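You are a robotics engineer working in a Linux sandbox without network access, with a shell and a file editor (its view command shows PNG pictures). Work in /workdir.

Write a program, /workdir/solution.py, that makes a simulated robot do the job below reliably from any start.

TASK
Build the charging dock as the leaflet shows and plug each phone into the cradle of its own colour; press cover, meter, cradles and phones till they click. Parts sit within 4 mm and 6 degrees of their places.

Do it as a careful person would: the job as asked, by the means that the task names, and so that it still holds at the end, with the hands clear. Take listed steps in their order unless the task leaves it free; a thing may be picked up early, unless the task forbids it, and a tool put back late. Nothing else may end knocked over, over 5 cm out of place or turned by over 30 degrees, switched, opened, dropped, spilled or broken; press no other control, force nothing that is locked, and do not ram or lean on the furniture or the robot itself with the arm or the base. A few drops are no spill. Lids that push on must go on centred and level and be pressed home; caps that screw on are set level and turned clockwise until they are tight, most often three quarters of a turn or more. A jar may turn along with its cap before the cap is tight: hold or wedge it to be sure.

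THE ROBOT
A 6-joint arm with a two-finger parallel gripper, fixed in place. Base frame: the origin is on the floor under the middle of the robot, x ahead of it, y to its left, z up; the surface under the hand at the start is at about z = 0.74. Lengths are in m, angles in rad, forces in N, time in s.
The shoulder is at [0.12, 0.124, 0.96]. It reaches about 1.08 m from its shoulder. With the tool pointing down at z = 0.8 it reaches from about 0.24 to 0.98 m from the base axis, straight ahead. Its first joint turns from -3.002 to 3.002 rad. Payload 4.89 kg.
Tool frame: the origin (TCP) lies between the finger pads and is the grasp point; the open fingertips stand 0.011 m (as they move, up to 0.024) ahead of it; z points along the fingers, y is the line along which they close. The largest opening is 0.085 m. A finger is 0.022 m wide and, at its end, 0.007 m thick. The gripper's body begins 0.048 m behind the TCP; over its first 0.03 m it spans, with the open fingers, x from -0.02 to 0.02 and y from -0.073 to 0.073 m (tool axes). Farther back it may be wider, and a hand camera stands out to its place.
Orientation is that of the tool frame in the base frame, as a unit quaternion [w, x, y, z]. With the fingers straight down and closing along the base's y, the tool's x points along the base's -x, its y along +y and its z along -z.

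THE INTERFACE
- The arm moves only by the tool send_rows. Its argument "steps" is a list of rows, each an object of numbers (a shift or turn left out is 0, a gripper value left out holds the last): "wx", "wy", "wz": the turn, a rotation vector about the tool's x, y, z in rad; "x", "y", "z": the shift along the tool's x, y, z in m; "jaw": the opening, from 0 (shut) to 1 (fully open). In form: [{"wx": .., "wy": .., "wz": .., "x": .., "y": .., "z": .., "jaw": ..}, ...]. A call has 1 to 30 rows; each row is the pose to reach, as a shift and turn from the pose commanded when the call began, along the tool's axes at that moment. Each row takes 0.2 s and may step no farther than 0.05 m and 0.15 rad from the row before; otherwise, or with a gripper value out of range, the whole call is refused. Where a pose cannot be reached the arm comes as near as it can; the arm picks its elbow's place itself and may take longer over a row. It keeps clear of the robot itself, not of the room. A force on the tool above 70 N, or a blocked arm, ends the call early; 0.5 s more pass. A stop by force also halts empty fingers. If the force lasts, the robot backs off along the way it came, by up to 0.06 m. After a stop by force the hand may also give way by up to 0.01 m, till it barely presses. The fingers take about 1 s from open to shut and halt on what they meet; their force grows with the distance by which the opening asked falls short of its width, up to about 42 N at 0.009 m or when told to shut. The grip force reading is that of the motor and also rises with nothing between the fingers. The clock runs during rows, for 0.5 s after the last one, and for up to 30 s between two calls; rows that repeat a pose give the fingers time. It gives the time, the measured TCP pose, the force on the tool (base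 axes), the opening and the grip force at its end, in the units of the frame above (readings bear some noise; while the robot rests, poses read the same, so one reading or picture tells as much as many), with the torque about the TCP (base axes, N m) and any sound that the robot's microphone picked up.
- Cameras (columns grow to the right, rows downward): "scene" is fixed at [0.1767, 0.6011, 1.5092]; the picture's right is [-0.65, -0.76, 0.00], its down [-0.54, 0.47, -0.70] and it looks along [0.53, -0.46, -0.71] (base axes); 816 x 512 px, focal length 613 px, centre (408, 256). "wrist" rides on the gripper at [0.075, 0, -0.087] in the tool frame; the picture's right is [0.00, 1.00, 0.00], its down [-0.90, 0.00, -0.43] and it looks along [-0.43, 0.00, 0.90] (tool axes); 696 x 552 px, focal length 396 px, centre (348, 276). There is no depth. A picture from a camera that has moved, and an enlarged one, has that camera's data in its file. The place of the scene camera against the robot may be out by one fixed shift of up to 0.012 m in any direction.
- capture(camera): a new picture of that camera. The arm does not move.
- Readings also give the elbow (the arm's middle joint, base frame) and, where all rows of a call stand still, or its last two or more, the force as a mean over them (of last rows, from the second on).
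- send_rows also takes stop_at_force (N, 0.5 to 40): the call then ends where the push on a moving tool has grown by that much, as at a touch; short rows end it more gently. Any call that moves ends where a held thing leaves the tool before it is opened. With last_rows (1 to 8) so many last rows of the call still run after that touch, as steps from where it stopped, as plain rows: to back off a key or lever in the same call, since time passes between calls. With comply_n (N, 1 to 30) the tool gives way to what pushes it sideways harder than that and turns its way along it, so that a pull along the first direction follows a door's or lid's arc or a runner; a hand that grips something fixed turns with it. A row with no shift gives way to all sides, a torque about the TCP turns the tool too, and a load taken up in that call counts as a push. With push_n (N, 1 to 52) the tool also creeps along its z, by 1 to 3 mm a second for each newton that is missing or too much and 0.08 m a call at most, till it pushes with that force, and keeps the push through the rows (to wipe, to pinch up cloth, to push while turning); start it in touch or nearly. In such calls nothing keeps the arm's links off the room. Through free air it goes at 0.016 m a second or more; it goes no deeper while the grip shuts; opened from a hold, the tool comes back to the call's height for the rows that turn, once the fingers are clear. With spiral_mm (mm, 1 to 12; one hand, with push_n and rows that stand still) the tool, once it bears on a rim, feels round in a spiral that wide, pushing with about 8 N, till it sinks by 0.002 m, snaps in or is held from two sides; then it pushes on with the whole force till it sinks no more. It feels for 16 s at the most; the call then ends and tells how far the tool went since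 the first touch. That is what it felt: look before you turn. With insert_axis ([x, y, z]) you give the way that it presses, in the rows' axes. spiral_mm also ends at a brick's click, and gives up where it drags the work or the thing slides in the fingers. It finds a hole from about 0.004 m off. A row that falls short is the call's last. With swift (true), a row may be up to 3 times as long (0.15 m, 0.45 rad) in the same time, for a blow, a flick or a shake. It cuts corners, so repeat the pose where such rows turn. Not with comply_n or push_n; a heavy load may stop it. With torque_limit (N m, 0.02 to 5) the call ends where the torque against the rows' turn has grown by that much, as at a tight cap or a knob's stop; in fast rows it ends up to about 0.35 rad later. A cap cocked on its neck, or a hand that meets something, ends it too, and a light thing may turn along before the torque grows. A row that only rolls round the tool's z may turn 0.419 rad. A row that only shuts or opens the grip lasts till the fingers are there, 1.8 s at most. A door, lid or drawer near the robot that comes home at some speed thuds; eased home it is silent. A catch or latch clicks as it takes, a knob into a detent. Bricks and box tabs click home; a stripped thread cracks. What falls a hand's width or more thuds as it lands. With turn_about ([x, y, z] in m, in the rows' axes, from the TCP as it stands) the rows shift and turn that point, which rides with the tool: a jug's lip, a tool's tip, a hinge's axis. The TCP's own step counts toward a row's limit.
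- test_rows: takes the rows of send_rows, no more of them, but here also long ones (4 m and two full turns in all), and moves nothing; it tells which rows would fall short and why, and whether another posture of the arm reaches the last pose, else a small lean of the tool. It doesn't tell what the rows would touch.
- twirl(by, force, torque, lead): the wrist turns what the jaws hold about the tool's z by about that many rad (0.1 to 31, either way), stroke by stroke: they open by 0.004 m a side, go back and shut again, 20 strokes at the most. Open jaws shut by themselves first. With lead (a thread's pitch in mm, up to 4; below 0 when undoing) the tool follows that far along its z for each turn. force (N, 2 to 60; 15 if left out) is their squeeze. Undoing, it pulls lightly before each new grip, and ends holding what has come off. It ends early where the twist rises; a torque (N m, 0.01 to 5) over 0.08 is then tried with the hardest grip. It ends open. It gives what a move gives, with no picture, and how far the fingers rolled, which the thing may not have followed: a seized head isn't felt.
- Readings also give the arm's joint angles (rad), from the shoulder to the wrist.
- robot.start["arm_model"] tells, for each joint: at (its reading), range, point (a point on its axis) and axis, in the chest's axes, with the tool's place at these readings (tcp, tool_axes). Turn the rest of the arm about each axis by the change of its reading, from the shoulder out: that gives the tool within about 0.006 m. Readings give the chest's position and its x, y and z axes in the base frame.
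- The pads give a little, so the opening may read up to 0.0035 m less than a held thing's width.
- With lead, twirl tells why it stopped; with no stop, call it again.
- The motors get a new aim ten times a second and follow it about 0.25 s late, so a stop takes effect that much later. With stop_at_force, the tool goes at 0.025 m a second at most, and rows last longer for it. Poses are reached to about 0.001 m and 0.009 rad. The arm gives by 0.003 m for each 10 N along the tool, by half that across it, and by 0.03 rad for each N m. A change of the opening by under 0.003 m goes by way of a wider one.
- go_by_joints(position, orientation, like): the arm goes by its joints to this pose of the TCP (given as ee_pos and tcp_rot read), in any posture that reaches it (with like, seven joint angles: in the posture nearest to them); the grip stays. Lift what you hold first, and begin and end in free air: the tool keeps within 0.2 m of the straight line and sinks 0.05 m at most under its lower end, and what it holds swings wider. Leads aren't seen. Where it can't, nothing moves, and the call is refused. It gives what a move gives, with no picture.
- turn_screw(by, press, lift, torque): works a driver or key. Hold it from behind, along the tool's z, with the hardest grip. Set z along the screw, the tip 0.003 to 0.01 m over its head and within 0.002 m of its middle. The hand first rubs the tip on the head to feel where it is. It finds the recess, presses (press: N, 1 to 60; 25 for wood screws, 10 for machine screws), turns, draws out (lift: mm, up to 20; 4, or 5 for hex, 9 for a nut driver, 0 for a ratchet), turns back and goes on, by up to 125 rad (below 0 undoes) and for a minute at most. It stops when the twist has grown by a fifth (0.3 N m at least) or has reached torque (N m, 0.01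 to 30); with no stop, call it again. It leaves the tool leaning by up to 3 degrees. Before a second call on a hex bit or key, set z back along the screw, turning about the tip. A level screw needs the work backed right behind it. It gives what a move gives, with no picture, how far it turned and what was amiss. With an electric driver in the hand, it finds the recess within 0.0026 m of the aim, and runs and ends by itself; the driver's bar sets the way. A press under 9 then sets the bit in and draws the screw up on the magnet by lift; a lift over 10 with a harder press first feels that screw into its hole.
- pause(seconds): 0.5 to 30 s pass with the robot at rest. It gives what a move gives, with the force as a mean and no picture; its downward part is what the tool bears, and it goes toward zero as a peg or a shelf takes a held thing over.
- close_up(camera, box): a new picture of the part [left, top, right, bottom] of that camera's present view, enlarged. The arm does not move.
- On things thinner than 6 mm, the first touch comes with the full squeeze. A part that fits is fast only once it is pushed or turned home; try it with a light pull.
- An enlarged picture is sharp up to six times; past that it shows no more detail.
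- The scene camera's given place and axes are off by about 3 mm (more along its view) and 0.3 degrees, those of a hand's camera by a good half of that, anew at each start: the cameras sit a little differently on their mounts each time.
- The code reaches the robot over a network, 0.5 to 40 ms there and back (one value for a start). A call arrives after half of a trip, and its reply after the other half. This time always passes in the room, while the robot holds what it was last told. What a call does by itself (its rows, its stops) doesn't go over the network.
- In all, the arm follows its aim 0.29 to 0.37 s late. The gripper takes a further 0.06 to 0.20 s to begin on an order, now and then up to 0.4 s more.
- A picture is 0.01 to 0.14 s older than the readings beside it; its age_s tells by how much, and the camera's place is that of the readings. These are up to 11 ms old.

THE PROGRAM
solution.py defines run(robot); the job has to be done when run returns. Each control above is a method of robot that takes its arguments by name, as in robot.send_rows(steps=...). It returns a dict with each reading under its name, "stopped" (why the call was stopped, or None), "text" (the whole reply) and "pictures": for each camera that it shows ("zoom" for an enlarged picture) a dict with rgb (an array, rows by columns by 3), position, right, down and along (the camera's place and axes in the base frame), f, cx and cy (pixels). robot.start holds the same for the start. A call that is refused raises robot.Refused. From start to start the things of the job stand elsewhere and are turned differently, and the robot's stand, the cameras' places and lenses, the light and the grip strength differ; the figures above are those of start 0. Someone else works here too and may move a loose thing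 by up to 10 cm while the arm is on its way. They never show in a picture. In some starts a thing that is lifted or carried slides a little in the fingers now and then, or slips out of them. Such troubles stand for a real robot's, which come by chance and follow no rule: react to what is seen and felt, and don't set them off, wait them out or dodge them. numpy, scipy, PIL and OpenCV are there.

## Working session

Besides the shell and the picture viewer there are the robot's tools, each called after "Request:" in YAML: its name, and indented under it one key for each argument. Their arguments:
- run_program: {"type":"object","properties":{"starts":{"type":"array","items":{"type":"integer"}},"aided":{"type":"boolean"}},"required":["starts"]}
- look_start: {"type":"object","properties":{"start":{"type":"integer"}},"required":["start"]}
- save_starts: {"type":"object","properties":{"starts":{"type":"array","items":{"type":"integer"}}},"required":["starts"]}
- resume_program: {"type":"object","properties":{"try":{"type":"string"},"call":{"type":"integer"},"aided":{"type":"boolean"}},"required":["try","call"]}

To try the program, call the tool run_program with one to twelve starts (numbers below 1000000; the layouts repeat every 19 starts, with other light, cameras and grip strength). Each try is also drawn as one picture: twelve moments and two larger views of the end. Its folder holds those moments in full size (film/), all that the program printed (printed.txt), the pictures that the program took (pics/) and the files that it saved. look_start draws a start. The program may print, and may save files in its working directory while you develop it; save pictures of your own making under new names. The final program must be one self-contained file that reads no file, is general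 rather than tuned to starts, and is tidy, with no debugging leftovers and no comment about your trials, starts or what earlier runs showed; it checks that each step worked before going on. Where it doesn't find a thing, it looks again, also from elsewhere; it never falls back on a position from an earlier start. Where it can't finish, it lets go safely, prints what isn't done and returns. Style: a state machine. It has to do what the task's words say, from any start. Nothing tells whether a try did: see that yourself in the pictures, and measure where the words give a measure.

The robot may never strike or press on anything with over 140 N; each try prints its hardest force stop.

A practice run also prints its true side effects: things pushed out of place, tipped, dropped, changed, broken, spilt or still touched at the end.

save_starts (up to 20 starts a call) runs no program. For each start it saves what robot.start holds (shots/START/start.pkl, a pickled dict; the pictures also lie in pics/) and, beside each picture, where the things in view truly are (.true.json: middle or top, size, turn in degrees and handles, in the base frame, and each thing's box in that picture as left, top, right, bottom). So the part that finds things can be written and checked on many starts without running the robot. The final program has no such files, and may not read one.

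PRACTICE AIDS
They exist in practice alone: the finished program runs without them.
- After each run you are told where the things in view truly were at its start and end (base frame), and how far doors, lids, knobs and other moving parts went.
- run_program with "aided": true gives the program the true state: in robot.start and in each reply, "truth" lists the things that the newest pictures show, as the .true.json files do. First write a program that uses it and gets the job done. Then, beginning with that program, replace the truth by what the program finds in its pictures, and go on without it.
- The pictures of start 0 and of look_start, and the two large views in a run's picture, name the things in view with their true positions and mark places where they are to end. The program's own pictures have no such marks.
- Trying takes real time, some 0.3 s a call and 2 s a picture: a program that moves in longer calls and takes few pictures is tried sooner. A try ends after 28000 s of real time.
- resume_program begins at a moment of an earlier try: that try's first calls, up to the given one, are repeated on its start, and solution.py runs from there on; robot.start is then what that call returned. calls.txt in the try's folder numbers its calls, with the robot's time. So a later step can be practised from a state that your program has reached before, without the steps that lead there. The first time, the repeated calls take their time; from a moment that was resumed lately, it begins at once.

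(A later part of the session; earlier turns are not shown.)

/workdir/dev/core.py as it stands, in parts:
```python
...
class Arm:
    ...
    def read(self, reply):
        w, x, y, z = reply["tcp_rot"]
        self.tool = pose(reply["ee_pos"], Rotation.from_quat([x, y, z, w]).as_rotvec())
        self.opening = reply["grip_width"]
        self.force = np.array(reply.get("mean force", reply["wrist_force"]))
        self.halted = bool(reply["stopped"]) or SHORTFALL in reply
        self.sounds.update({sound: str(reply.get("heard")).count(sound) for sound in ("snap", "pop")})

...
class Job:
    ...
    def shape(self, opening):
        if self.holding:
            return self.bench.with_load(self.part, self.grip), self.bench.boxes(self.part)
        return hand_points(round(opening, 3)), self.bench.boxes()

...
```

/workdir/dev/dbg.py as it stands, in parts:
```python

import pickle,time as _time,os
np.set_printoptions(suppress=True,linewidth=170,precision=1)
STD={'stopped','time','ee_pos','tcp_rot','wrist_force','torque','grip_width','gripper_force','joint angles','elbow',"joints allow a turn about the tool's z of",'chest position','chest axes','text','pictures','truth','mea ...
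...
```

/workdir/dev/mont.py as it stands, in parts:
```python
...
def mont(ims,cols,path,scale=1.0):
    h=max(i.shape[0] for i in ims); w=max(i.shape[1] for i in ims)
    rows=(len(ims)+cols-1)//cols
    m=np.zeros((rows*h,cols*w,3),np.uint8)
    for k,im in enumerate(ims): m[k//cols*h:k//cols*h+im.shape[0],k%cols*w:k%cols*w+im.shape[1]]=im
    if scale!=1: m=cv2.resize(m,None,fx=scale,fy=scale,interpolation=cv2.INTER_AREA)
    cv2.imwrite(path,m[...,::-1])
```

```bash
cd /workdir/dev; cat src/30_vision.py
```

```text
# ---------------------------------------------------------------- seeing

TABLE_Z = 0.741
CAMERA_LEAN = math.atan2(75, 157)
MOUNT = pose((0.07508, 0, -0.08724), (0, -CAMERA_LEAN, 0)) @ pose(turn=(0, 0, math.pi / 2))


def fingertip(opening):
    """How far the fingertips stand ahead of the TCP: they swing on an arc."""
    return min(0.024, math.sqrt(0.05715 ** 2 - (opening / 2 - 0.0049) ** 2) - 0.0320)


def hand_boxes(tool, opening):
    """The gripper with its camera, fingers first."""
    tip, pad = fingertip(opening), opening / 2
    boxes = []
    for s in (1, -1):
        boxes += [Box(tool, (-0.011, s * pad, tip - 0.007), (0.011, s * (pad + 0.007), tip)),
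                  Box(tool, (-0.011, s * pad, tip - 0.042), (0.011, s * (pad + 0.014), tip - 0.007)),
                  Box(tool, (-0.018, s * pad, tip - 0.060), (0.018, s * (pad + 0.031), tip - 0.041)),
                  Box(tool, (-0.018, s * 0.010, tip - 0.078), (0.018, s * (0.054 + 0.45 * pad), tip - 0.060))]
    return boxes + [Box(tool, (-0.020, -0.068, -0.095), (0.020, 0.068, -0.054)),
                    Box(tool, (-0.038, -0.038, -0.200), (0.038, 0.038, -0.090)),
                    Box(tool, (-0.054, -0.019, -0.120), (-0.030, 0.019, -0.078)),
                    Box(tool, (0.060, -0.014, -0.120), (0.097, 0.014, -0.078))]


# The hues (degrees) of the coloured tones.
HUES = {"red": (-25, 15), "orange": (5, 42), "yellow": (33, 70), "olive": (50, 85),
        "green": (105, 170), "blue": (200, 242), "purple": (250, 305)}


def white_of(views):
    """The colour in which the camera shows light, neutral things."""
    pixels = np.vstack([view.rgb[::4, ::4].reshape(-1, 3) for view in views])
    most, least = pixels.max(1), pixels.min(1)
    neutral = (most - least < 0.22 * most) & (most < 250)
    white = np.median(pixels[neutral & (most >= np.median(most[neutral]))], axis=0)
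    return white / white.mean() * np.percentile(most, 90)


class View:
    """A picture with the place of its camera."""

    def __init__(self, picture, camera, blinds=(), white=(200, 200, 200)):
        self.rgb = picture["rgb"].astype(np.float32)
        self.white = white
        self.focal = picture["f"]
        self.centre = np.array([picture["cx"], picture["cy"]]) - 0.5
        self.camera = camera
        self.blinds = list(blinds)

    @property
    def eye(self):
        return self.camera[:3, 3]

    def project(self, points):
        local = apply(inverse(self.camera), points)
        return self.centre + self.focal * local[..., :2] / np.maximum(local[..., 2:], 1e-3)

    def on_plane(self, pixels, z):
        """Where the rays through the pixels meet the level plane at height z."""
        flat = (np.asarray(pixels, float) - self.centre) / self.focal
        rays = np.concatenate([flat, np.ones_like(flat[..., :1])], -1) @ self.camera[:3, :3].T
        return self.eye + rays * ((z - self.eye[2]) / np.minimum(rays[..., 2:], -1e-3))

    def shows(self, points, blinds=(), border=4):
        pixels = self.project(points)
        seen = ((pixels > border) & (pixels < np.array(self.rgb.shape[1::-1]) - border)).all(-1)
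        for box in (*self.blinds, *blinds):
            seen &= ~box.hides(self.eye, points)
        return seen

    def sample(self, pixels, image=None):
        values = cv2.remap(self.rgb if image is None else image, np.asarray(pixels, np.float32), None,
                           cv2.INTER_LINEAR, borderMode=cv2.BORDER_REPLICATE)
        return values.reshape(pixels.shape[:-1] + values.shape[2:])

    @cached_property
    def tones(self):
        """Masks of the tones.  A colour counts where it is about as strong as anywhere nearby."""
        smooth = cv2.GaussianBlur(self.rgb, (3, 3), 0.6) / np.float32(self.white)
        hue, saturation, value = cv2.split(cv2.cvtColor(smooth, cv2.COLOR_RGB2HSV))
        side = 2 * round(0.010 * self.focal / (self.eye[2] - TABLE_Z)) + 1
        window = cv2.getStructuringElement(cv2.MORPH_RECT, (side, side))
        masks = {"pale": (saturation < 0.22) & (value > 0.55)}
        for name, (low, high) in HUES.items():
            chroma = saturation * value * ((hue - low) % 360 < high - low)
            masks[name] = chroma > np.maximum(0.11, 0.5 * cv2.dilate(chroma, window))
            masks[name, "border"] = masks[name] & (chroma > 2 * cv2.erode(chroma, window))
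        return {name: mask.astype(np.float32) for name, mask in masks.items()}

    def count_marks(self, marks, colour, frames, blinds=None):
        """For each of the poses, how many of the marks look right and how many are in sight."""
        local = (inverse(self.camera)[:3] @ frames).astype(np.float32)
        eye = -np.einsum("nij,ni->nj", local[:, :, :3], local[:, :, 3])
        face, averted = (eye @ n.T - (marks.points * n).sum(1) for n in (marks.face, marks.averted))
        seen = (face > 0.01) & (averted < 0.01)
        if blinds is not None:
            seen &= self.shows(marks.points @ frames[:, :3, :3].transpose(0, 2, 1) + frames[:, None, :3, 3], blinds)
        x, y, depth = (local[:, k, :3] @ np.float32(marks.points.T) + local[:, k, 3:] for k in range(3))
        pixels = np.dstack([self.focal * x / depth + self.centre[0], self.focal * y / depth + self.centre[1]])
        tone = self.sample(pixels, self.tones[marks.tone or colour])
        return ((tone if marks.wanted else 1 - tone) * seen).sum(1), seen.sum(1)

    def outline(self, edges, frame, blinds=()):
        """The visible edge points: their indices, pixels and normals in the picture."""
        sight = unit(apply(inverse(frame), self.eye) - edges.points)
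        points = apply(frame, edges.points)
        facing = np.einsum("nfk,nk->nf", edges.faces, sight).max(1) > 0.03
        index = np.flatnonzero(facing & self.shows(points, blinds))
        pixels = self.project(points[index])
        along = unit(self.project(points[index] + 1e-4 * edges.tangents[index] @ frame[:3, :3].T) - pixels)
        return index, pixels, along[:, ::-1] * (-1, 1)

    def leverage(self, points, frame, normals):
        """Pixels by which points move along their normals per twist of the thing, then of the camera."""
        to_camera = inverse(self.camera) @ frame
        local = apply(to_camera, points)
        depthwise = -(normals * local[:, :2]).sum(1) / local[:, 2]
        pull = np.column_stack([normals, depthwise]) * self.focal / local[:, 2:]
        own = pull @ to_camera[:3, :3]
        return np.hstack([own, np.cross(points, own), -pull, -np.cross(local, pull)])

    def contrast(self, pixels, normals, steps):
        """How strong an edge the picture has at the steps along each normal."""
        grid = pixels[:, None] + steps[:, None] * normals[:, None]
        along = normals[:, None, ::-1] * (1, -1)
        profile = sum(self.sample(grid + k * along) for k in (-2, -1, 0, 1, 2)) / 5
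        level = gaussian_filter1d(profile.mean(2), 4, axis=1) + 60
        return np.linalg.norm(gaussian_filter1d(profile, 1.5, axis=1, order=1), axis=2) / level

    def find_edges(self, pixels, normals, lines, reach):
        """For each point, the offset along its normal to the picture's edge, and that edge's strength."""
        steps = np.arange(-reach - 3, reach + 3.1, 0.5)
        strength = self.contrast(pixels, normals, steps)
        merit = np.sqrt(strength)
        for line in np.unique(lines):
            merit[lines == line] += uniform_filter1d(merit[lines == line], 5, axis=0)
        peak = (strength >= np.roll(strength, 1, 1)) & (strength >= np.roll(strength, -1, 1)) & (abs(steps) <= reach)
        merit *= peak * np.exp(-0.5 * (steps / reach) ** 2)
        rows, best = np.arange(len(pixels)), np.clip(merit.argmax(1), 1, len(steps) - 2)
        before, top, after = (strength[rows, best + k] for k in (-1, 0, 1))
        offset = steps[best] + 0.25 * (before - after) / np.minimum(before - 2 * top + after, -1e-9)
        return offset, peak[rows, best] * top


@dataclass
class Fit:
    """A thing's pose, the share of its edge points that lie on edges, and the share that is in sight."""
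    frame: np.ndarray
    support: float = 0.0
    seen: float = 0.0
    mount: np.ndarray = field(default_factory=lambda: np.eye(4))


def rough_fit(views, edges, frame, slack, blinds):
    """Tries many poses within the slack and keeps the one whose edges show best."""
    spread = np.random.default_rng(0).normal(size=(4000, 6)) * np.linspace(0, 1, 4000)[:, None] ** 0.25
    for share in (1, 0.5, 0.25):
        trials = spread * slack * share
        score = np.zeros(len(trials))
        for view in views:
            index, pixels, normals = view.outline(edges, frame, blinds)
            if len(index) >= 5:
                moves = view.leverage(edges.points[index], frame, normals)[:, :6] @ trials.T
                reach = min(150, 3 * moves.std() + 3)
                strength = view.contrast(pixels, normals, np.arange(-reach, reach, 0.5))
                merit = gaussian_filter1d(strength / (strength + 0.02), reach / 20, axis=1)
                at = np.clip(2 * (moves + reach) + 0.5, 0, merit.shape[1] - 1).astype(int)
                score += np.take_along_axis(merit, at, 1).sum(0)
        best = trials[np.argmax(score * (1 - 0.01 * ((share * spread) ** 2).sum(1)))]
        frame = frame @ pose(best[:3], best[3:])
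    return frame


def fit_edges(views, edges, guess, slack, blinds=(), mount_slack=0.0):
    """Moves a thing's pose till its edges lie on those in the pictures.

    slack tells how far the guess is trusted (three shifts, three turns, in the thing's axes).
    With mount_slack the camera's seat on the hand is fitted as well and the views are corrected.
    """
    stiffness = 1 / np.concatenate([slack, np.full(6, mount_slack + 1e-9)]) ** 2
    fit = Fit(rough_fit(views, edges, guess, np.array(slack), blinds))
    for reach in np.array([1, 0.7, 0.45, 0.3, 0.2, 0, 0]) * (2 * MM + mount_slack):
        rows, misses, weights, widths = [], [], [], []
        for view in views:
            index, pixels, normals = view.outline(edges, fit.frame, blinds)
            if len(index) >= 5:
                rows.append(view.leverage(edges.points[index], fit.frame, normals))
                width = max(2.5, reach * np.median(np.linalg.norm(rows[-1][:, :3], axis=1)))
                offset, strength = view.find_edges(pixels, normals, edges.line[index], width)
                misses.append(offset)
                weights.append(np.clip((strength - 0.004) / 0.012, 0, 1))
                widths.append(np.full(len(index), width))
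        if not rows:
            return Fit(guess)
        J, miss, weight, width = np.vstack(rows), *map(np.concatenate, (misses, weights, widths))
        drift = np.concatenate([twist(inverse(guess) @ fit.frame), twist(fit.mount)])
        step = np.zeros(12)
        for softness in (1, 0.5, 0.25, 0.2):
            w = weight / (1 + ((miss - J @ step) / (softness * width)) ** 2) ** 2 / (0.5 * width) ** 2
            step = np.linalg.solve((J.T * w) @ J + np.diag(stiffness), (J.T * w) @ miss - stiffness * drift)
        fit.frame = fit.frame @ pose(step[:3], step[3:6])
        if mount_slack:
            fit.mount = fit.mount @ pose(step[6:9], step[9:])
            for view in views:
                view.camera = view.camera @ pose(step[6:9], step[9:])
        fit.support = float(np.mean(weight * (np.abs(miss - J @ step) < 1.3)))
        fit.seen = len(miss) / len(edges.points) / len(views)
    return fit


def likeness(views, kind, colour, frames, blinds=()):
    """For each of the poses, how well the colours in the pictures match the thing's marks (0 to 1)."""
    shares = []
    for marks in kind.marks:
        right, seen = np.sum([view.count_marks(marks, colour, frames, blinds) for view in views], axis=0)
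        shares.append((right + 0.4) / (seen + 0.5))
    return np.sqrt(np.mean(shares, axis=0) * np.min(shares, axis=0))


def sightings(view, kind, colour, rest, blinds, limit=4):
    """The likeliest poses of a thing in one picture; rest is its pose when it stands at the origin."""
    anchor, grain = kind.marks[0].points[0], max(2.5 * MM, kind.size.max() / 70)
    height = apply(rest, anchor)[2]
    pixels = np.argwhere(view.tones[kind.marks[0].tone or colour, "border"])[:, ::-1]
    seeds = np.unique(np.round(view.on_plane(pixels, height)[:, :2] / grain), axis=0) * grain
    seeds = np.column_stack([seeds, np.full(len(seeds), height)])
    seeds = seeds[(seeds[:, 0] > 0.2) & (np.hypot(seeds[:, 0], seeds[:, 1]) < 1.25) & view.shows(seeds, blinds)]
    frames, merits = [], []
    for yaw in np.arange(0, math.pi if kind.symmetric else 2 * math.pi, 2 * grain / kind.size.max()):
        turned = upright(0, 0, 0, yaw) @ rest
        tried = np.tile(turned, (len(seeds), 1, 1))
        tried[:, :3, 3] += seeds - apply(turned, anchor)
        merit = np.ones(len(tried))
        for marks in kind.marks:
            if len(tried):
                right, seen = view.count_marks(marks, colour, tried)
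                share = (right + 0.25) / (seen + 0.5)
                tried, merit = tried[share > 0.55], (merit * share)[share > 0.55]
        frames.append(tried)
        merits.append(merit)
    frames, best = np.concatenate(frames)[np.argsort(-np.concatenate(merits))], []
    while len(frames) and len(best) < limit:
        best.append(frames[0])
        frames = frames[np.linalg.norm(frames[:, :3, 3] - frames[0, :3, 3], axis=1) > kind.size[:2].min() / 3]
    return best
```

```bash
cd /workdir/dev; cat src/40_arm.py src/50_bench.py
```

```text
# ---------------------------------------------------------------- moving

HAND_DOWN = np.diag([-1.0, 1.0, -1.0, 1.0])
FULL_OPENING = 0.085
SHORTFALL = "out of reach, approached as far as the arm can"


def hand_pose(position, yaw, pitch=0.0):
    """Fingers down; at yaw 0 the camera is on the robot's side.  Pitch turns the camera's gaze downward."""
    return upright(*position, yaw) @ HAND_DOWN @ pose(turn=(0, pitch, 0))


def split_turn(tool):
    """The hand's orientation as a yaw and, in the axes turned by it, a lean about a level axis."""
    x, y, z, w = Rotation.from_matrix((tool @ HAND_DOWN)[:3, :3]).as_quat()
    yaw = wrap(2 * math.atan2(z, w))
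    return yaw, rotvec(pose(turn=(0, 0, -yaw)) @ tool @ HAND_DOWN)


class Kinematics:
    """Closed-form reach of the arm in its elbow-up posture."""
    WRIST_LIMIT = 2.95

    def __init__(self, start):
        model = start["arm_model"]
        points, across = np.array(model["point"]), np.array(model["axis"][1])
        flat = points - np.outer((points - points[0]) @ across, across)
        self.origin = points[0] + start["chest position"]
        self.upper, self.fore = np.linalg.norm(flat[3] - flat[1]), np.linalg.norm(flat[4] - flat[3])
        self.knuckle = np.linalg.norm(np.cross(points[6] - points[5], model["axis"][6]))
        self.sideways = (points[5] - points[0]) @ across
        self.hand = np.linalg.norm(np.cross(np.array(model["tcp"]) - points[5], model["axis"][5]))

    def wrist_joints(self, tool):
        """The first joint's angle and the places of the three wrist joints, from the hand inward."""
        wrist = tool[:3, 3] - self.hand * tool[:3, 2]
        x, y, _ = wrist - self.origin
        first = math.atan2(y, x) - math.asin(min(1, self.sideways / math.hypot(x, y)))
        across = np.array([-math.sin(first), math.cos(first), 0])
        middle = wrist - self.knuckle * unit(np.cross(tool[:3, 2], across))
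        return first, wrist, middle, middle - self.sideways * across

    def solve(self, tool):
        """The first joint, the elbow's bend (zero beyond reach) and the last joint."""
        first, wrist, middle, inner = self.wrist_joints(tool)
        cosine = (math.dist(inner, self.origin) ** 2 - self.upper ** 2 - self.fore ** 2) / (2 * self.upper * self.fore)
        x, y, _ = (wrist - middle) @ tool[:3, :3]
        return first, math.acos(np.clip(cosine, -1, 1)), math.atan2(y, -x)

    def reaches(self, tool, bend=0.2):
        _, elbow, last = self.solve(tool)
        return bend < elbow < 2.7 and abs(last) < self.WRIST_LIMIT

    def links(self, tool):
        """Points along the middle of the wrist and the forearm."""
        _, wrist, middle, inner = self.wrist_joints(tool)
        toward = unit(inner - self.origin)
        span = math.dist(inner, self.origin)
        along = (span ** 2 + self.upper ** 2 - self.fore ** 2) / (2 * span)
        rise = math.sqrt(max(0, self.upper ** 2 - along ** 2))
        elbow = self.origin + along * toward + rise * unit(UP - toward[2] * toward)
        return np.vstack([np.linspace(a, b, 10) for a, b in itertools.pairwise((wrist, middle, inner, elbow))])

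    def line(self, start, goal, stride, turn=0.13):
        """Poses from start to goal; the wrist turns the way that its joint allows."""
        (yaw_a, lean_a), (yaw_b, lean_b) = split_turn(start), split_turn(goal)
        (first_a, _, last_a), (first_b, _, last_b) = self.solve(start), self.solve(goal)
        swing = (first_b - last_b) - (first_a - last_a)
        swing += wrap(yaw_b - yaw_a - swing)
        shift = goal[:3, 3] - start[:3, 3]
        angle = math.hypot(swing, np.linalg.norm(lean_b - lean_a))
        count = max(1, math.ceil(max(np.linalg.norm(shift) / stride, angle / turn)))
        return [upright(*start[:3, 3] + s * shift, yaw_a + s * swing) @ pose(turn=lean_a + s * (lean_b - lean_a))
                @ HAND_DOWN for s in np.arange(1, count + 1) / count]


class Arm:
    """Sends the hand to poses in the base frame and takes pictures with its camera."""

    def __init__(self, robot):
        self.robot = robot
        self.kinematics = Kinematics(robot.start)
        self.mount = MOUNT
        self.camera_offsets = []
        self.white = None
        self.sounds = Counter()
        self.read(robot.start)
        self.aim = self.tool

    def read(self, reply):
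        w, x, y, z = reply["tcp_rot"]
        self.tool = pose(reply["ee_pos"], Rotation.from_quat([x, y, z, w]).as_rotvec())
        self.opening = reply["grip_width"]
        self.force = np.array(reply.get("mean force", reply["wrist_force"]))
        self.halted = bool(reply["stopped"]) or SHORTFALL in reply
        self.sounds.update({sound: str(reply.get("heard")).count(sound) for sound in ("snap", "pop")})

    def send(self, poses, opening=None, **options):
        """Runs through the poses; True if nothing ended the move early."""
        while poses:
            batch, poses = poses[:30], poses[30:]
            rows = [dict(zip(("x", "y", "z", "wx", "wy", "wz"), map(float, twist(inverse(self.aim) @ T))))
                    for T in batch]
            if opening is not None:
                for row in rows:
                    row["jaw"] = float(np.clip(opening / FULL_OPENING, 0, 1))
            self.read(self.robot.send_rows(steps=rows, **options))
            self.aim = self.tool if self.halted else batch[-1]
            if self.halted:
                return False
        return True

    def move(self, *goals, opening=None, stride=0.04, rest=0, **options):
        """Straight lines through the goals, halting at each; rest adds rows at the last one."""
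        poses = []
        for goal in goals:
            poses += poses[-1:] + self.kinematics.line(poses[-1] if poses else self.aim, goal, stride)
        return self.send(poses + poses[-1:] * rest, opening, **options)

    def set_opening(self, opening):
        self.send([self.aim], opening)

    def look(self, points=None):
        """A wrist picture, enlarged to the part of the view that holds the points."""
        if points is None:
            picture = self.robot.capture(camera="wrist")["pictures"]["wrist"]
        else:
            whole = View(self.robot.start["pictures"]["wrist"], self.tool @ self.mount)
            size = np.array(whole.rgb.shape[1::-1], float)
            pixels = whole.project(points)
            low, high = np.clip(pixels.min(0), 0, size), np.clip(pixels.max(0), 0, size)
            span = size * np.clip(((high - low) / size).max(), 1 / 5, 1)
            corner = np.clip((low + high - span) / 2, 0, size - span)
            box = [int(v) for v in (*corner, *(corner + span))]
            picture = self.robot.close_up(camera="wrist", box=box)["pictures"]["zoom"]
        # The camera's stated axes have more digits than the tool's, but a fixed offset against them.
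        stated = stated_camera(picture)
        nominal = self.tool @ MOUNT
        self.camera_offsets.append(np.concatenate([stated[:3, 3] - nominal[:3, 3], rotvec(stated @ inverse(nominal))]))
        offset = np.mean(self.camera_offsets, axis=0)
        camera = pose(turn=-offset[3:]) @ stated
        camera[:3, 3] = (stated[:3, 3] - offset[:3] + nominal[:3, 3]) / 2
        self.tool = camera @ inverse(MOUNT)
        return View(picture, self.tool @ self.mount, hand_boxes(self.tool, self.opening)[:9], self.white)


def stated_camera(picture):
    axes = np.column_stack([picture["right"], picture["down"], picture["along"]])
    return pose(picture["position"], Rotation.from_matrix(axes).as_rotvec())



# ---------------------------------------------------------------- the bench

HOVER = 52 * MM
TABLE_SLACK = (0.004, 0.004, 0.002, 0.005, 0.005, 0.07)
RACK_SLACK = (0.003, 0.0015, 0.001, 0.008, 0.03, 0.015)
DOCK_SLACK = (0.0015, 0.0015, 0.0003, 0.002, 0.001, 0.01)
SEATED_SLACK = (0.002, 0.0015, 0.0015, 0.015, 0.02, 0.015)


@dataclass(eq=False)
class Thing:
    """A thing on the bench.  Its pose is kept in the frame of what holds it, if anything does."""
    name: str
    kind: Kind
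    colour: str = None
    base: "Thing" = None
    seat: np.ndarray = None
    holder: "Thing" = None
    local: np.ndarray = None

    @property
    def known(self):
        return self.holder.known if self.holder else self.local is not None

    @property
    def frame(self):
        return self.holder.frame @ self.local if self.holder else self.local

    def put(self, frame, holder=None):
        self.holder, self.local = holder, inverse(holder.frame) @ frame if holder else frame


@dataclass
class Grip:
    """A way to hold a part: its pose in the tool's frame and its width between the fingers.

    A hand that has to lean sideways tips the part as it shuts; tip is that turn, in the part's frame.
    """
    hold: np.ndarray
    width: float
    tip: np.ndarray

    @property
    def opening(self):
        return min(FULL_OPENING, self.width + 0.013)

    def tool_for(self, frame):
        return frame @ inverse(self.hold)

    def tool_to_pick(self, frame):
        return self.tool_for(frame @ self.tip)


def grips(kind, rolls):
    """The ways to hold a part from above, each with its cost."""
    middle = pose((0, 0, -kind.grip_depth / 2))
    for quarter in range(4):
        length, width = kind.size[quarter % 2], kind.size[1 - quarter % 2]
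        if width > FULL_OPENING - 0.010:
            continue
        reach, room = fingertip(width), max(0, length / 2 - 0.015)
        awkward = 3 if width < 0.01 else 0.2 * (width > length > 0.01)
        for pitch, shift in itertools.product(np.arange(-5, 5) * 0.13, np.unique(np.linspace(-room, room, 5))):
            tool = hand_pose((0, 0, 0), quarter * math.pi / 2, pitch)
            along = np.cross(tool[:3, 1], UP)
            x, y, _ = apply(tool, (0, 0, reach - kind.grip_depth / 2)) + shift * along
            tool[:3, 3] = -x, -y, reach * math.cos(pitch) + 0.011 * abs(math.sin(pitch)) - kind.grip_depth
            for roll in rolls:
                cost = awkward + max(-2 * pitch, 4 * pitch) + 30 * abs(shift) + 250 * width * abs(roll)
                yield cost, Grip(inverse(tool), width, middle @ pose(turn=roll * along) @ inverse(middle))


@lru_cache
def hand_points(opening):
    boxes = hand_boxes(np.eye(4), opening)
    return np.vstack([box.surface(0.004 if k % 4 < 2 and k < 8 else 0.011) for k, box in enumerate(boxes)])


class Bench:
    """What is known of the things on the bench, and the ways around them."""

    def __init__(self, kinematics):
        self.kinematics = kinematics
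        self.table = TABLE_Z
        self.board, self.dock = Thing("leaflet", BOARD), Thing("dock", DOCK)
        self.phone_rack, self.divider_rack = Thing("phone rack", PHONE_RACK), Thing("divider rack", DIVIDER_RACK)
        module = Thing("power module", MODULE, None, self.dock, mm(MODULE_X, 0, 18))
        cover = Thing("cover", COVER, None, module, mm(MODULE_X, 0, 28))
        meter = Thing("meter", METER, None, cover, mm(MODULE_X, 0, 36.5))
        cradles = [Thing(f"{colour} cradle", CRADLE, colour, self.dock, mm(x, 0, 22))
                   for colour, x in zip(COLOURS, BAY_X)]
        self.dividers = [Thing(f"divider {k + 1}", DIVIDER, None, self.dock, mm(x, 0, 66), self.divider_rack, slot)
                         for k, (x, slot) in enumerate(zip(SLOT_X, DIVIDER_SLOTS))]
        self.phones = [Thing(f"{cradle.colour} phone", PHONE, cradle.colour, cradle, cradle.seat + mm(0, 0, 128),
                             self.phone_rack, slot) for cradle, slot in zip(cradles, PHONE_SLOTS)]
        self.parts = [module, cover, meter, *cradles, *self.dividers, *self.phones]
        self.things = [self.board, self.phone_rack, self.divider_rack, self.dock, *self.parts]

    def contents(self, holder):
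        return [part for part in self.parts if part.holder is holder]

    def boxes(self, *without):
        return [thing.kind.box(thing.frame) for thing in self.things if thing.known and thing not in without]

    def place_of(self, part):
        """Where a part belongs, in line with what it goes onto."""
        place = pose(part.seat)
        if part.base.holder is self.dock:
            place = upright(*part.base.local[:2, 3], part.seat[2], math.atan(math.tan(yaw_of(part.base.local))))
        return self.dock.frame @ place

    # finding things

    def measure(self, thing, views, guess, slack, blinds=()):
        """Fits a thing, with all that it holds, to the pictures; gives the fit and its merit (0 to 1)."""
        inside = self.contents(thing)
        blinds = [*blinds, *self.boxes(thing, *inside), *(part.kind.box(guess @ part.local) for part in inside)]
        edges = thing.kind.edges
        if thing is self.dock:
            for part in inside:
                edges = edges.joined(part.kind.edges, part.local)
        fit = fit_edges(views, edges, guess, slack, blinds)
        return fit, fit.support * likeness(views, thing.kind, thing.colour, fit.frame[None], blinds)[0]

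    def search(self, thing, views):
        """Looks for a thing that stands on the table; True if the pictures show it."""
        kind, others = thing.kind, self.boxes(thing, *self.contents(thing))
        rest = pose((0, 0, self.table + kind.height))
        guesses = [guess for view in views for guess in sightings(view, kind, thing.colour, rest, others)
                   if all(box.distance(guess[:3, 3] - UP * kind.height / 2) > 0 for box in others)]
        if not guesses:
            return False
        order = np.argsort(-likeness(views, kind, thing.colour, np.array(guesses), others))
        tries = [self.measure(thing, views, guesses[k], TABLE_SLACK) for k in order[:6]]
        fit, merit = max(tries, key=lambda outcome: outcome[1])
        if merit > kind.least_merit:
            thing.put(fit.frame)
        return merit > kind.least_merit

    def sort_phones(self, views):
        """Tells by the colours which phone stands in which slot of the rack, and which way round."""
        phones = self.contents(self.phone_rack)
        slots = np.array([phone.frame @ flip for phone in phones for flip in (np.eye(4), HALF_TURN)])
        blinds = [PHONE.box(phone.frame, -MM) for phone in phones]
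        merits = np.array([likeness(views, PHONE, phone.colour, slots, blinds).reshape(-1, 2) for phone in phones])
        for k, slot in zip(*linear_sum_assignment(merits.max(2), maximize=True)):
            phones[k].put(slots[2 * slot + merits[k, slot].argmax()], self.phone_rack)

    def take_stock(self, views):
        """Brings the places of all that stands on the table up to date."""
        for thing in self.things:
            if thing.holder:
                continue
            if thing.known:
                fit, merit = self.measure(thing, views, thing.frame, TABLE_SLACK)
                if merit > thing.kind.least_merit:
                    thing.put(fit.frame)
                    continue
            if self.search(thing, views) and thing is self.phone_rack and self.contents(thing):
                self.sort_phones(views)

    # keeping clear

    def clearance(self, tools, points, boxes, enough):
        """The least gap between the boxes or the table and the arm, whose hand and load are given as points."""
        least = enough
        for tool in tools:
            hand, links = apply(tool, points), self.kinematics.links(tool)
            least = min(least, hand[:, 2].min() - self.table)
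            for box in boxes:
                least = min(least, box.distance(links).min() - 0.052)
                if box.distance(tool[:3, 3]) < 0.22 + least:
                    least = min(least, box.distance(hand).min())
            if least < 0:
                break
        return least

    def drawn_in(self, tool, height):
        """The pose raised to a height, and brought as much nearer as the arm needs there."""
        tool = shifted(tool, UP * (height - tool[2, 3]))
        inward = unit((self.kinematics.origin - tool[:3, 3]) * (1, 1, 0))
        for _ in range(25):
            if self.kinematics.solve(tool)[1] > 0.25:
                break
            tool = shifted(tool, 0.01 * inward)
        return tool

    def route(self, start, goal, points, boxes):
        """The corners of the lowest way up, across and down that keeps clear of the boxes, or None."""
        ends = self.clearance([start, goal], points, boxes, 0.012)
        for margin in (0.012, 0.004):
            for height in max(start[2, 3], goal[2, 3]) + np.arange(0, 0.4, 0.02):
                corners = [start, self.drawn_in(start, height), self.drawn_in(goal, height), goal]
                up, across, down = (self.kinematics.line(a, b, 0.012, 0.08) for a, b in itertools.pairwise(corners))
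                steep = min(ends, margin) - 0.002
                if (all(self.kinematics.reaches(tool, 0.1) for tool in up + across + down)
                        and self.clearance(across, points, boxes, margin) >= margin
                        and self.clearance(up + down, points, boxes, steep) >= steep):
                    return [b for a, b in itertools.pairwise(corners) if not np.allclose(a, b, atol=1e-4)] or [goal]
        return None

    def with_load(self, part, grip):
        """The points of the hand with a part in it."""
        return np.vstack([hand_points(grip.width), part.kind.box(grip.hold).surface(0.008)])

    def choose_grip(self, part):
        """The handiest grip to pick the part up, carry it and set it in, and its turn in its place; or None."""
        boxes, place = self.boxes(part), self.place_of(part)
        flips = [np.eye(4), HALF_TURN] if part.kind.symmetric else [np.eye(4)]
        rolls = [0] if part.holder else np.arange(-3, 4) * 0.13
        options = []
        for (cost, grip), flip in itertools.product(grips(part.kind, rolls), flips):
            pick, put = grip.tool_to_pick(part.frame), grip.tool_for(place @ flip)
            tools = pick, shifted(pick, UP * HOVER), put, shifted(put, UP * (part.kind.sink + HOVER))
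            if all(map(self.kinematics.reaches, tools)):
                turns = sum(self.kinematics.solve(tool)[2] ** 2 for tool in (pick, put))
                options.append((cost + 0.05 * turns, grip, flip, tools))
        best, least = None, math.inf
        for cost, grip, flip, (pick, lifted, put, hover) in sorted(options, key=lambda option: option[0]):
            if cost >= least:
                break
            gap = self.clearance([pick, shifted(pick, UP * HOVER / 2), lifted], hand_points(grip.opening), boxes, 0.007)
            cost += 250 * (0.007 - gap)
            if (gap > 0.001 and cost < least
                    and self.clearance([shifted(put, UP * 0.003)], hand_points(grip.width + 0.006), boxes, 0.001) > 0
                    and self.route(lifted, hover, self.with_load(part, grip), boxes)):
                best, least = (grip, flip), cost
        return best

    def pokes(self, part):
        """Poses in which the shut fingertips rest on a part that sits in the dock, each with its way out.

        A part that holds another is pressed on the edge at one of its ends, with the hand leaning outward.
        """
        options, ends = [], (1, -1) if part.kind in (COVER, CRADLE) else (0,)
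        for end, quarter, lean in itertools.product(ends, range(4), (0.55, 0.7)):
            turned = self.dock.frame @ pose(turn=(-end * lean, 0, 0)) @ hand_pose((0, 0, 0), quarter * math.pi / 2)
            spot = part.frame[:3, 3] + end * part.kind.size[1] / 2 * self.dock.frame[:3, 1]
            inner = abs(end) * ((0.011 if quarter % 2 else 0.007) - 0.004)
            tip = apply(self.dock.frame @ pose(turn=(-end * lean, 0, 0)), (0, end * inner, 0)) - self.dock.frame[:3, 3]
            tool = shifted(turned, spot + tip - apply(turned, (0, 0, fingertip(0))))
            away = unit(UP - tool[:3, 2])
            poses = [shifted(tool, UP * 6 * MM), shifted(tool, away * 0.06)]
            if all(map(self.kinematics.reaches, poses)):
                gap = self.clearance(poses, hand_points(0), self.boxes(part), 0.002)
                options.append((abs(self.kinematics.solve(tool)[2]) - 3000 * gap, tool, away, gap))
        return [(tool, away) for _, tool, away, gap in sorted(options, key=lambda option: option[0]) if gap > 0]
```

```bash
cd /workdir/dev; cat src/60_job.py
```

```text
# ---------------------------------------------------------------- the job

class State(Enum):
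    SURVEY = auto()
    CALIBRATE = auto()
    CHOOSE = auto()
    LOCATE = auto()
    SEARCH = auto()
    GRASP = auto()
    CARRY = auto()
    ALIGN = auto()
    INSERT = auto()
    PRESS = auto()
    RELEASE = auto()
    CHECK = auto()
    MEND = auto()
    FINISH = auto()
    DONE = auto()


# Where the camera looks (x, y) and from how far, with the hand's yaw and pitch; one list for each round.
SURVEY_ROUNDS = (
    [((x, y), 0.555, 0, 0.28) for x, y in ((0.5, -0.45), (0.58, -0.22), (0.58, 0.01), (0.58, 0.24), (0.51, 0.46))],
    [((0.85 * math.cos(b), 0.85 * math.sin(b)), 0.5, b, 0.1) for b in (1.0, 0.6, 0.2, -0.2, -0.6, -1.0)],
    [((0.7 * math.cos(b), 0.7 * math.sin(b)), 0.45, b + 1.4, 0.2) for b in (-0.8, -0.4, 0, 0.4, 0.8)])

# How often a state may be entered for one part.
PATIENCE = {State.SURVEY: 3, State.LOCATE: 12, State.SEARCH: 6, State.ALIGN: 12}

GAP = 3 * MM
PECK = 4.5 * MM


class Job:
    """The state machine.  Each state is a method that returns the next state."""

    def __init__(self, robot):
        self.arm = Arm(robot)
        self.bench = Bench(self.arm.kinematics)
        self.done, self.doubts = [], []
        self.visits = Counter()
        self.views = []
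        self.part = self.grip = None
        self.flip = np.eye(4)
        self.holding = self.calibrated = False

    def run(self):
        state = State.SURVEY
        while state is not State.DONE:
            self.visits[state] += 1
            if self.visits[state] > PATIENCE.get(state, math.inf):
                state = State.FINISH
            state = getattr(self, state.name.lower())()

    # moving and looking

    def shape(self, opening):
        if self.holding:
            return self.bench.with_load(self.part, self.grip), self.bench.boxes(self.part)
        return hand_points(round(opening, 3)), self.bench.boxes()

    def go(self, goal, opening=None):
        """Moves to a pose around all that is known; True if the hand got there."""
        corners = self.bench.route(self.arm.aim, goal, *self.shape(max(opening or 0, self.arm.opening)))
        return corners is not None and self.arm.move(*corners, opening=opening)

    def rise(self, height, **options):
        return self.arm.move(shifted(self.arm.aim, UP * height), **options)

    def picture(self, points=None):
        view = self.arm.look(points)
        if self.holding:
            view.blinds.append(self.part.kind.box(self.arm.tool @ self.grip.hold, 3 * MM))
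        return view

    def views_of(self, spot, distance, yaw, pitch, points=None):
        """A picture of a spot on the table, from as near to the wanted side as the arm gets (none or one)."""
        opening = None if self.holding else FULL_OPENING
        for flatter, farther in itertools.product((0, 0.15, 0.3, 0.45, 0.6), (1, 1.2, 1.4)):
            tool = hand_pose((0, 0, 0), yaw, pitch - flatter)
            gaze = apply(tool @ MOUNT, np.array([0, -0.12, 1]) * distance * farther)
            tool = shifted(tool, (*spot[:2], self.bench.table) - gaze)
            if (self.arm.kinematics.reaches(tool) and self.bench.clearance([tool], *self.shape(FULL_OPENING), 0.03) >= 0.03
                    and self.go(tool, opening)):
                return [self.picture(points)]
        return []

    def tool_over(self, height, offset=(0, 0)):
        """The tool's pose that has the held part so high above its place."""
        return self.grip.tool_for(self.bench.place_of(self.part) @ pose((*offset, height)) @ self.flip)

    def height_over_place(self):
        foot = pose((0, 0, -self.part.kind.height))
        return (inverse(self.bench.place_of(self.part) @ foot) @ self.arm.tool @ self.grip.hold @ foot)[2, 3]

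    def still_holding(self):
        self.holding = abs(self.arm.opening - self.grip.width + MM) < 3 * MM
        return self.holding

    def clicks_missing(self):
        wanted = sum(part.kind.clicks for part in {*self.done, self.part})
        return wanted - self.arm.sounds["snap"] + self.arm.sounds["pop"]

    # the states

    def survey(self):
        """Looks over the whole table, and from other sides while something is missing."""
        self.views = []
        for stations in SURVEY_ROUNDS:
            self.views += [view for station in stations for view in self.views_of(*station)]
            if self.arm.white is None:
                self.arm.white = white_of(self.views)
            for view in self.views:
                view.white = self.arm.white
            self.bench.take_stock(self.views)
            if all(thing.known for thing in self.bench.things):
                break
        if not self.bench.dock.known:
            return State.SURVEY
        return State.CHOOSE if self.calibrated else State.CALIBRATE

    def calibrate(self):
        """Finds how the camera sits on the hand, from views of the dock from all sides."""
        dock = self.bench.dock
        corners = DOCK.box(dock.frame, 0.01).surface(1)
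        views = [view for yaw, pitch in ((2.3, 0), (1.4, 0.1), (0.5, 0.35), (-0.4, -0.1), (-1.6, 0.2))
                 for view in self.views_of(dock.frame[:3, 3], 0.31, yaw, pitch, corners)]
        fit = fit_edges(views, DOCK.edges, dock.frame, (0.003,) * 3 + (0.02,) * 3, self.bench.boxes(dock), 0.003)
        if len(views) < 3 or fit.support < 0.6:
            return State.SURVEY
        self.arm.mount = self.arm.mount @ fit.mount
        for view in self.views:
            view.camera = view.camera @ fit.mount
        self.bench.table = fit.frame[2, 3] - DOCK.height
        self.bench.take_stock(self.views)
        dock.put(fit.frame)
        self.calibrated = True
        return State.CHOOSE

    def choose(self):
        """Takes the leaflet's next part."""
        part = next((part for part in self.bench.parts if part not in self.done), None)
        if part is not self.part:
            self.part, self.visits = part, Counter()
        if part is None:
            return State.FINISH
        return State.LOCATE if part.known else State.SURVEY

    def locate(self):
        """Goes over the part and measures it from close by."""
        part, bench = self.part, self.bench
        choice = bench.choose_grip(part)
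        if choice is None:
            return State.SEARCH
        self.grip, self.flip = choice
        if not self.go(shifted(self.grip.tool_to_pick(part.frame), UP * HOVER), self.grip.opening):
            return State.SEARCH
        views, expected = [self.picture()], part.frame
        guesses = [expected, expected @ HALF_TURN] if part.kind is PHONE else [expected]
        fit, merit = max((bench.measure(part, views, guess, RACK_SLACK if part.holder else TABLE_SLACK)
                          for guess in guesses), key=lambda outcome: outcome[1])
        if merit < part.kind.least_merit:
            return State.SEARCH
        part.put(fit.frame, part.holder)
        change = twist(inverse(expected) @ fit.frame)
        return State.GRASP if np.linalg.norm(change * (1, 1, 1, 0.05, 0.05, 0.05)) < 8 * MM else State.LOCATE

    def search(self):
        """Looks around the place where the part was last known, and then everywhere."""
        part, bench = self.part, self.bench
        spot, views = part.frame[:3, 3], []
        for side in (0, 1.0, -1.0):
            views += self.views_of(spot, 0.42, math.atan2(spot[1], spot[0]) + side, 0.2)
            if views and bench.search(part, views):
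                return State.LOCATE
        part.put(None)
        return State.SURVEY

    def grasp(self):
        """Lowers the fingers around the part, shuts them and lifts it."""
        arm, part = self.arm, self.part
        tool = self.grip.tool_to_pick(part.frame)
        arm.move(shifted(tool, UP * (part.kind.grip_depth + 6 * MM)))
        if arm.move(tool, stop_at_force=7):
            arm.set_opening(0)
            if self.still_holding():
                self.grip.hold = inverse(arm.tool) @ part.frame @ self.grip.tip
                self.rise(HOVER, stride=0.015)
                return State.CARRY if self.still_holding() else State.SEARCH
            arm.set_opening(self.grip.opening)
        arm.move(shifted(tool, UP * HOVER))
        return State.LOCATE

    def carry(self):
        """Brings the part over its place."""
        arrived = self.go(self.tool_over(self.part.kind.sink + HOVER))
        if not self.still_holding():
            self.part.put(self.arm.tool @ self.grip.hold)
            return State.SEARCH
        return State.ALIGN if arrived else State.FINISH

    def align(self):
        """Measures how the part sits in the fingers and where the dock stands now."""
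        arm, part, bench = self.arm, self.part, self.bench
        view = arm.look(part.kind.box(arm.tool @ self.grip.hold, 0.012).surface(1))
        closing = np.abs(self.grip.hold[1, :3])
        slack = np.concatenate([0.003 - 0.002 * closing, 0.015 + 0.045 * closing])
        fit, merit = bench.measure(part, [view], arm.tool @ self.grip.hold, slack)
        self.grip.hold = inverse(arm.tool) @ fit.frame
        fit, merit = bench.measure(bench.dock, [self.picture()], bench.dock.frame, DOCK_SLACK)
        bench.dock.put(fit.frame)
        return State.INSERT

    def insert(self):
        """Dips the part's foot into its seat; where it lands on the rim, lifts it and dips again."""
        arm, sink = self.arm, self.part.kind.sink
        for _ in range(3):
            arm.move(self.tool_over(sink + GAP), stride=0.02)
            weight = arm.force[2]
            arm.move(self.tool_over(sink - PECK))
            if self.height_over_place() < sink - 2 * MM or arm.force[2] - weight < 3:
                self.weight = weight
                return State.PRESS
        arm.move(self.tool_over(sink + HOVER))
        return State.ALIGN

    def press(self):
        """Pushes the part down till it clicks or bears on its seat."""
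        arm, kind = self.arm, self.part.kind
        snaps = arm.sounds["snap"]
        for height in (*np.arange(kind.sink - PECK - 5 * MM, 2 * MM, -5 * MM), *np.arange(0.5, -10, -1.5) * MM):
            arm.move(self.tool_over(height))
            push = arm.force[2] - self.weight
            if self.height_over_place() > 4 * MM:
                if push > 15:
                    arm.move(self.tool_over(kind.sink + HOVER), stride=0.015)
                    return State.ALIGN
            elif arm.sounds["snap"] > snaps or push > (17 if kind.clicks else 4):
                break
        return State.RELEASE

    def release(self):
        self.arm.set_opening(min(FULL_OPENING, self.grip.width + (0.007 if self.part.kind is CRADLE else 0.013)))
        self.holding = False
        self.rise(HOVER, stride=0.02)
        return State.CHECK

    def check(self):
        """Looks whether the part sits in its place."""
        part, bench = self.part, self.bench
        view = self.picture()
        part.put(bench.place_of(part) @ self.flip)
        fit, merit = bench.measure(bench.dock, [view], bench.dock.frame, DOCK_SLACK)
        bench.dock.put(fit.frame)
        fit, merit = bench.measure(part, [view], part.frame, SEATED_SLACK)
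        part.put(fit.frame, bench.dock)
        self.done.append(part)
        return State.MEND if self.clicks_missing() > 0 else State.CHOOSE

    def mend(self):
        """Presses home with the fingertips whatever has not clicked, or has come loose again."""
        part = self.part
        suspects = [part.base, part] if self.arm.sounds["pop"] else [part, part.base]
        for suspect in dict.fromkeys(suspects + self.done[::-1]):
            if suspect.kind.clicks and self.clicks_missing() > 0:
                self.poke(suspect)
        if self.clicks_missing() > 0:
            self.doubts.append(f"no click was heard for the {part.name}")
        self.arm.sounds = Counter(snap=sum(part.kind.clicks for part in self.done))
        return State.CHOOSE

    def poke(self, part):
        arm = self.arm
        for tool, away in self.bench.pokes(part):
            if self.go(shifted(tool, away * 0.06), 0) and arm.move(shifted(tool, UP * 6 * MM), stop_at_force=5):
                snaps = arm.sounds["snap"]
                for height in np.arange(1, -12, -2) * MM:
                    arm.move(shifted(tool, UP * height))
                    if arm.sounds["snap"] > snaps or arm.force[2] > 16:
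                        break
                arm.move(shifted(tool, UP * 6 * MM), shifted(tool, away * 0.06))
                return

    def finish(self):
        """Takes the hand clear and tells what is left."""
        self.rise(0.08)
        left = [part.name for part in self.bench.parts if part not in self.done]
        print("Not done: " + ", ".join(left) if left else "The dock is built and the phones are plugged in.")
        for doubt in self.doubts:
            print("Unsure: " + doubt)
        return State.DONE


def run(robot):
    Job(robot).run()
```

```bash
cd /workdir/dev; python - <<'E'
s=open('dbg.py').read()
s=s.replace("import pickle,time as _time,os\n","import pickle,time as _time,os,builtins\ndef dprint(*a):\n    with open('log.txt','a') as f: builtins.print(*a,file=f)\n")
import re
s=re.sub(r'(?<![\w.])print\(', 'dprint(', s)
open('dbg.py','w').write(s)
E
head -8 dbg.py; ls ../runs | tail; ls ../runs/019_start0 | head -30; cat mont.py; nproc; free -g
```

```text
import pickle,time as _time,os,builtins
def dprint(*a):
    with open('log.txt','a') as f: builtins.print(*a,file=f)
np.set_printoptions(suppress=True,linewidth=170,precision=1)
STD={'stopped','time','ee_pos','tcp_rot','wrist_force','torque','grip_width','gripper_force','joint angles','elbow',"joints allow a turn about the tool's z of",'chest position','chest axes','text','pictures','truth','mean force'}
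_read=Arm.read
G={'t':0,'n':0,'pic':0,'job':None,'state':''}
017_start33
017_start34
017_start35
017_start36
017_start37
018_start5
019_start0
019_start1
019_start2
019_start5
calls.txt
film
film.png
m001_LOCATE_powermodule.jpg
m002_ALIGN_powermodule.jpg
m003_ALIGN_dock.jpg
m004_CHECK_dock.jpg
m005_CHECK_powermodule.jpg
m006_LOCATE_cover.jpg
m007_ALIGN_cover.jpg
m008_ALIGN_dock.jpg
m009_CHECK_dock.jpg
m010_CHECK_cover.jpg
m011_LOCATE_meter.jpg
m012_ALIGN_meter.jpg
m013_ALIGN_dock.jpg
m014_CHECK_dock.jpg
m015_CHECK_meter.jpg
m016_LOCATE_purplecradle.jpg
m017_ALIGN_purplecradle.jpg
m018_ALIGN_dock.jpg
m019_CHECK_dock.jpg
m020_CHECK_purplecradle.jpg
m021_LOCATE_bluecradle.jpg
m022_ALIGN_bluecradle.jpg
m023_ALIGN_dock.jpg
m024_CHECK_dock.jpg
m025_CHECK_bluecradle.jpg
m026_LOCATE_greencradle.jpg
m027_ALIGN_greencradle.jpg
import sys,pickle,numpy as np,cv2
def mont(ims,cols,path,scale=1.0):
    h=max(i.shape[0] for i in ims); w=max(i.shape[1] for i in ims)
    rows=(len(ims)+cols-1)//cols
    m=np.zeros((rows*h,cols*w,3),np.uint8)
    for k,im in enumerate(ims): m[k//cols*h:k//cols*h+im.shape[0],k%cols*w:k%cols*w+im.shape[1]]=im
    if scale!=1: m=cv2.resize(m,None,fx=scale,fy=scale,interpolation=cv2.INTER_AREA)
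    cv2.imwrite(path,m[...,::-1])
2
               total        used        free      shared  buff/cache   available
Mem:               3           0           3           0           0           3
Swap:              0           0           0
```

```bash
cd /workdir/runs/019_start0; grep -n "yellow cradle" printed.txt; awk '/LOCATE yellow cradle/,/LOCATE red cradle/' printed.txt | cut -c1-170
```

```text
140:[125 t=194] LOCATE yellow cradle
141:    fit m031 d= yellow cradle [-1.   1.   0.2 -0.7  0.6  0. ] merit 0.99 sup 1.00 seen 0.75
147:    fit m032 d= yellow cradle [ 1.4 -0.5 -1.8  2.8  0.1 -1.4] merit 0.78 sup 0.85 seen 0.65
162:    fit m035 d= yellow cradle [ 4.8 -0.   0.3  0.8 -0.5  2. ] merit 0.49 sup 0.68 seen 0.66
602:Unsure: no click was heard for the yellow cradle
[125 t=194] LOCATE yellow cradle
    fit m031 d= yellow cradle [-1.   1.   0.2 -0.7  0.6  0. ] merit 0.99 sup 1.00 seen 0.75
    grip w 22 yaw -3 roll 0.26 pitch -0.00 at [799.3 398.4 769.4]
[127 t=199] GRASP 
      grip 23.7 F 42 [-0.3  0.   1.1]
[131 t=205] CARRY 
[132 t=208] ALIGN 
    fit m032 d= yellow cradle [ 1.4 -0.5 -1.8  2.8  0.1 -1.4] merit 0.78 sup 0.85 seen 0.65
    fit m033 d= dock [ 0.1  0.2  0.   0.5  0.1 -0.2] merit 0.70 sup 0.86 seen 0.42
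[134 t=208] INSERT 
      cmd 9.0 [ 0.1  0.5  9.7 -0.4 -3.   2.1] F [-1.4  0.7 -0.7]
      cmd 1.5 [-0.4 -0.1  3.1  2.4 -2.8  3.6] F [1.4 0.6 1.9]
[136 t=211] PRESS 
      cmd 0.5 [-0.5 -0.4  3.  -1.9 -1.6  3.6] F [ 0.4 -0.2  4.5]
      cmd -1.0 [-0.5 -0.6  2.9 -4.9  1.   3.6] F [-1.7 -1.9  6.5]
      cmd -2.5 [-0.7 -0.6  2.3 -4.9  1.   3.6] F [2.  0.3 9.6]
      cmd -4.0 [-0.8 -0.7  2.3 -3.5  2.5  3.5] F [ 2.6  0.7 13.4]
      cmd -5.5 [-1.  -0.7  2.2 -3.7  5.3  3.5] F [ 3.  -0.8 18.3]
[141 t=215] RELEASE 
      cmd -5.5 [-0.7 -0.6  2.5 -3.7  5.3  3.5] F [ 0.2 -0.1  0.2]
[143 t=219] CHECK 
    fit m034 d= dock [ 0.   0.1 -0.   0.6  0.3  0.2] merit 0.72 sup 0.88 seen 0.41
    fit m035 d= yellow cradle [ 4.8 -0.   0.3  0.8 -0.5  2. ] merit 0.49 sup 0.68 seen 0.66
[144 t=219] MEND 
      mend [634.6 174.6 863.6] [-0.6  1.  -0.4]
      mend [636.6 191.2 810.2] [-0.3 -0.2  0.3]
      mend [637.1 190.9 808.8] [-0.7  1.2  6.5]
      mend [637.1 190.6 808.7] [-3.3  0.8 13. ]
      mend [637.1 190.4 808.5] [-5.2  0.4 17.6]
      mend [636.  173.5 863. ] [-0.7  0.8 -0.3]
      mend [599.4 177.6 861.5] [-0.8  0.2  0. ]
      mend [600.8 194.4 808.2] [ 0.2  0.1 -0.1]
      mend [600.7 194.5 804.2] [-1.2  0.  -0.3]
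      mend [600.7 194.2 803.9] [-0.2 -0.1  4. ]
      mend [600.9 193.3 802.2] [-1.8 -2.9  4.8]
      mend [600.9 193.2 801.9] [-1.3 -3.6  5.6]
      mend [600.9 192.7 800.9] [-1.3 -4.8 10.3]
      mend [600.3 192.2 797. ] [-0.4 -8.8  5.6]
      mend [600.6 192.2 795.5] [-0.5 -9.5  6.3]
      >> ['heard: pop']
      mend [597.5 178.2 861.5] [-0.2  0.3  0. ]
      mend [555.4 183.  860.8] [ 0.2  0.5 -1.2]
      mend [556.3 198.  809.2] [ 0.1  0.  -0.7]
      mend [556.4 197.9 804. ] [ 0.6 -0.4  0.7]
      mend [557.5 197.7 802.8] [-0.5 -0.9  0. ]
      mend [557.5 197.8 802.5] [-1.  -3.9  5.2]
      mend [558.2 197.1 801. ] [-1.6 -3.7  7.1]
      mend [558.2 196.7 800.2] [-1.9 -4.4  8.2]
      mend [557.9 196.5 796.8] [ 0.3 -5.9  3.3]
      mend [557.4 196.5 795.1] [-1.1 -8.1  6. ]
      >> ['heard: pop']
      mend [556.  181.2 862.4] [-0.5  0.4  1.2]
      mend [513.6 186.6 862. ] [0.3 0.1 0.5]
      mend [514.5 202.8 811.2] [ 0.5 -0.8 -0.2]
      mend [514.5 202.6 805.4] [-0.3 -0.1 -0.2]
      mend [515.3 203.6 803.6] [ 0.6 -0.4  2. ]
      mend [515.8 201.5 801.9] [-1.7 -1.3  3.8]
      mend [516.  201.6 801.1] [-0.7 -3.2  6.9]
      mend [516.1 201.1 800. ] [-1.3 -3.8  8.5]
      mend [516.4 200.6 796.6] [-0.7 -6.6  4.3]
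      mend [516.2 200.6 795.1] [-1.3 -7.9  5.3]
      >> ['heard: pop']
      mend [515.1 187.  862.1] [ 0.5 -0.6 -0.3]
      mend [454.3 267.4 884.4] [ 0.7 -0.1  0.7]
      mend [453.4 267.6 830.2] [-0.1  0.9  0. ]
      mend [453.5 267.5 825.4] [-0.2  0.9  0. ]
      mend [453.3 267.5 824.2] [-0.9 -0.6  2.2]
      mend [453.4 267.5 824.1] [0.3 0.  7.7]
      mend [453.3 267.4 824.1] [-0.4  1.5 12.2]
      mend [453.5 267.4 824.1] [-6.2  0.1 19. ]
      mend [454.2 264.9 884. ] [-0.7  0.1  0.4]
      mend [445.3 203.7 867.9] [ 0.3 -0.2  0.1]
      mend [448.3 220.  815.4] [ 0.4 -0.5 -0.1]
      mend [448.4 219.9 810.7] [-0.4 -0.3 -0.7]
      mend [448.2 219.8 809.2] [-0.4 -0.4  5.1]
      mend [448.2 219.7 809.1] [-0.6  0.9  8.5]
      mend [448.2 219.6 809. ] [-2.6  1.1 14.4]
      mend [448.2 219.5 808.9] [-3.9  0.4 21.3]
      mend [446.5 202.3 865.9] [0.1 0.3 0.3]
[196 t=287] LOCATE red cradle
```

```bash
cd /workdir/dev; cat > sheet.py <<'E'
import sys,glob,cv2,numpy as np
from mont import mont
run=sys.argv[1]; ims=[]
for n in sys.argv[2:]:
    if n.isdigit(): f=sorted(glob.glob(f'../runs/{run}/m{int(n):03d}_*'))[0]
    elif '/' in n and ':' in n: r,k=n.split('/:'); f=sorted(glob.glob(f'../runs/{r}/m{int(k):03d}_*'))[0]
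    else: f=sorted(glob.glob(f'../runs/{run}/{n}'))[0]
    im=cv2.imread(f)[...,::-1].copy()
    if im.shape[1]>900: im=cv2.resize(im,None,fx=816/im.shape[1],fy=816/im.shape[1],interpolation=cv2.INTER_AREA)
    cv2.putText(im,f.split('/')[-1][:34],(5,20),0,0.6,(255,255,0),2); ims.append(im)
mont(ims,2 if len(ims)<=4 else 3,'/tmp/s.png',1.0 if len(ims)<=4 else 0.8)
E
python sheet.py 019_start0 31 32 33 35; ls ../runs/019_start0/pics | head -20; ls ../runs/019_start0/pics | wc -l
```

```text
000_scene.json
000_scene.png
000_wrist.json
000_wrist.png
002_wrist.json
002_wrist.png
005_wrist.json
005_wrist.png
007_wrist.json
007_wrist.png
009_wrist.json
009_wrist.png
012_wrist.json
012_wrist.png
015_zoom.json
015_zoom.png
017_zoom.json
017_zoom.png
020_zoom.json
020_zoom.png
214
```

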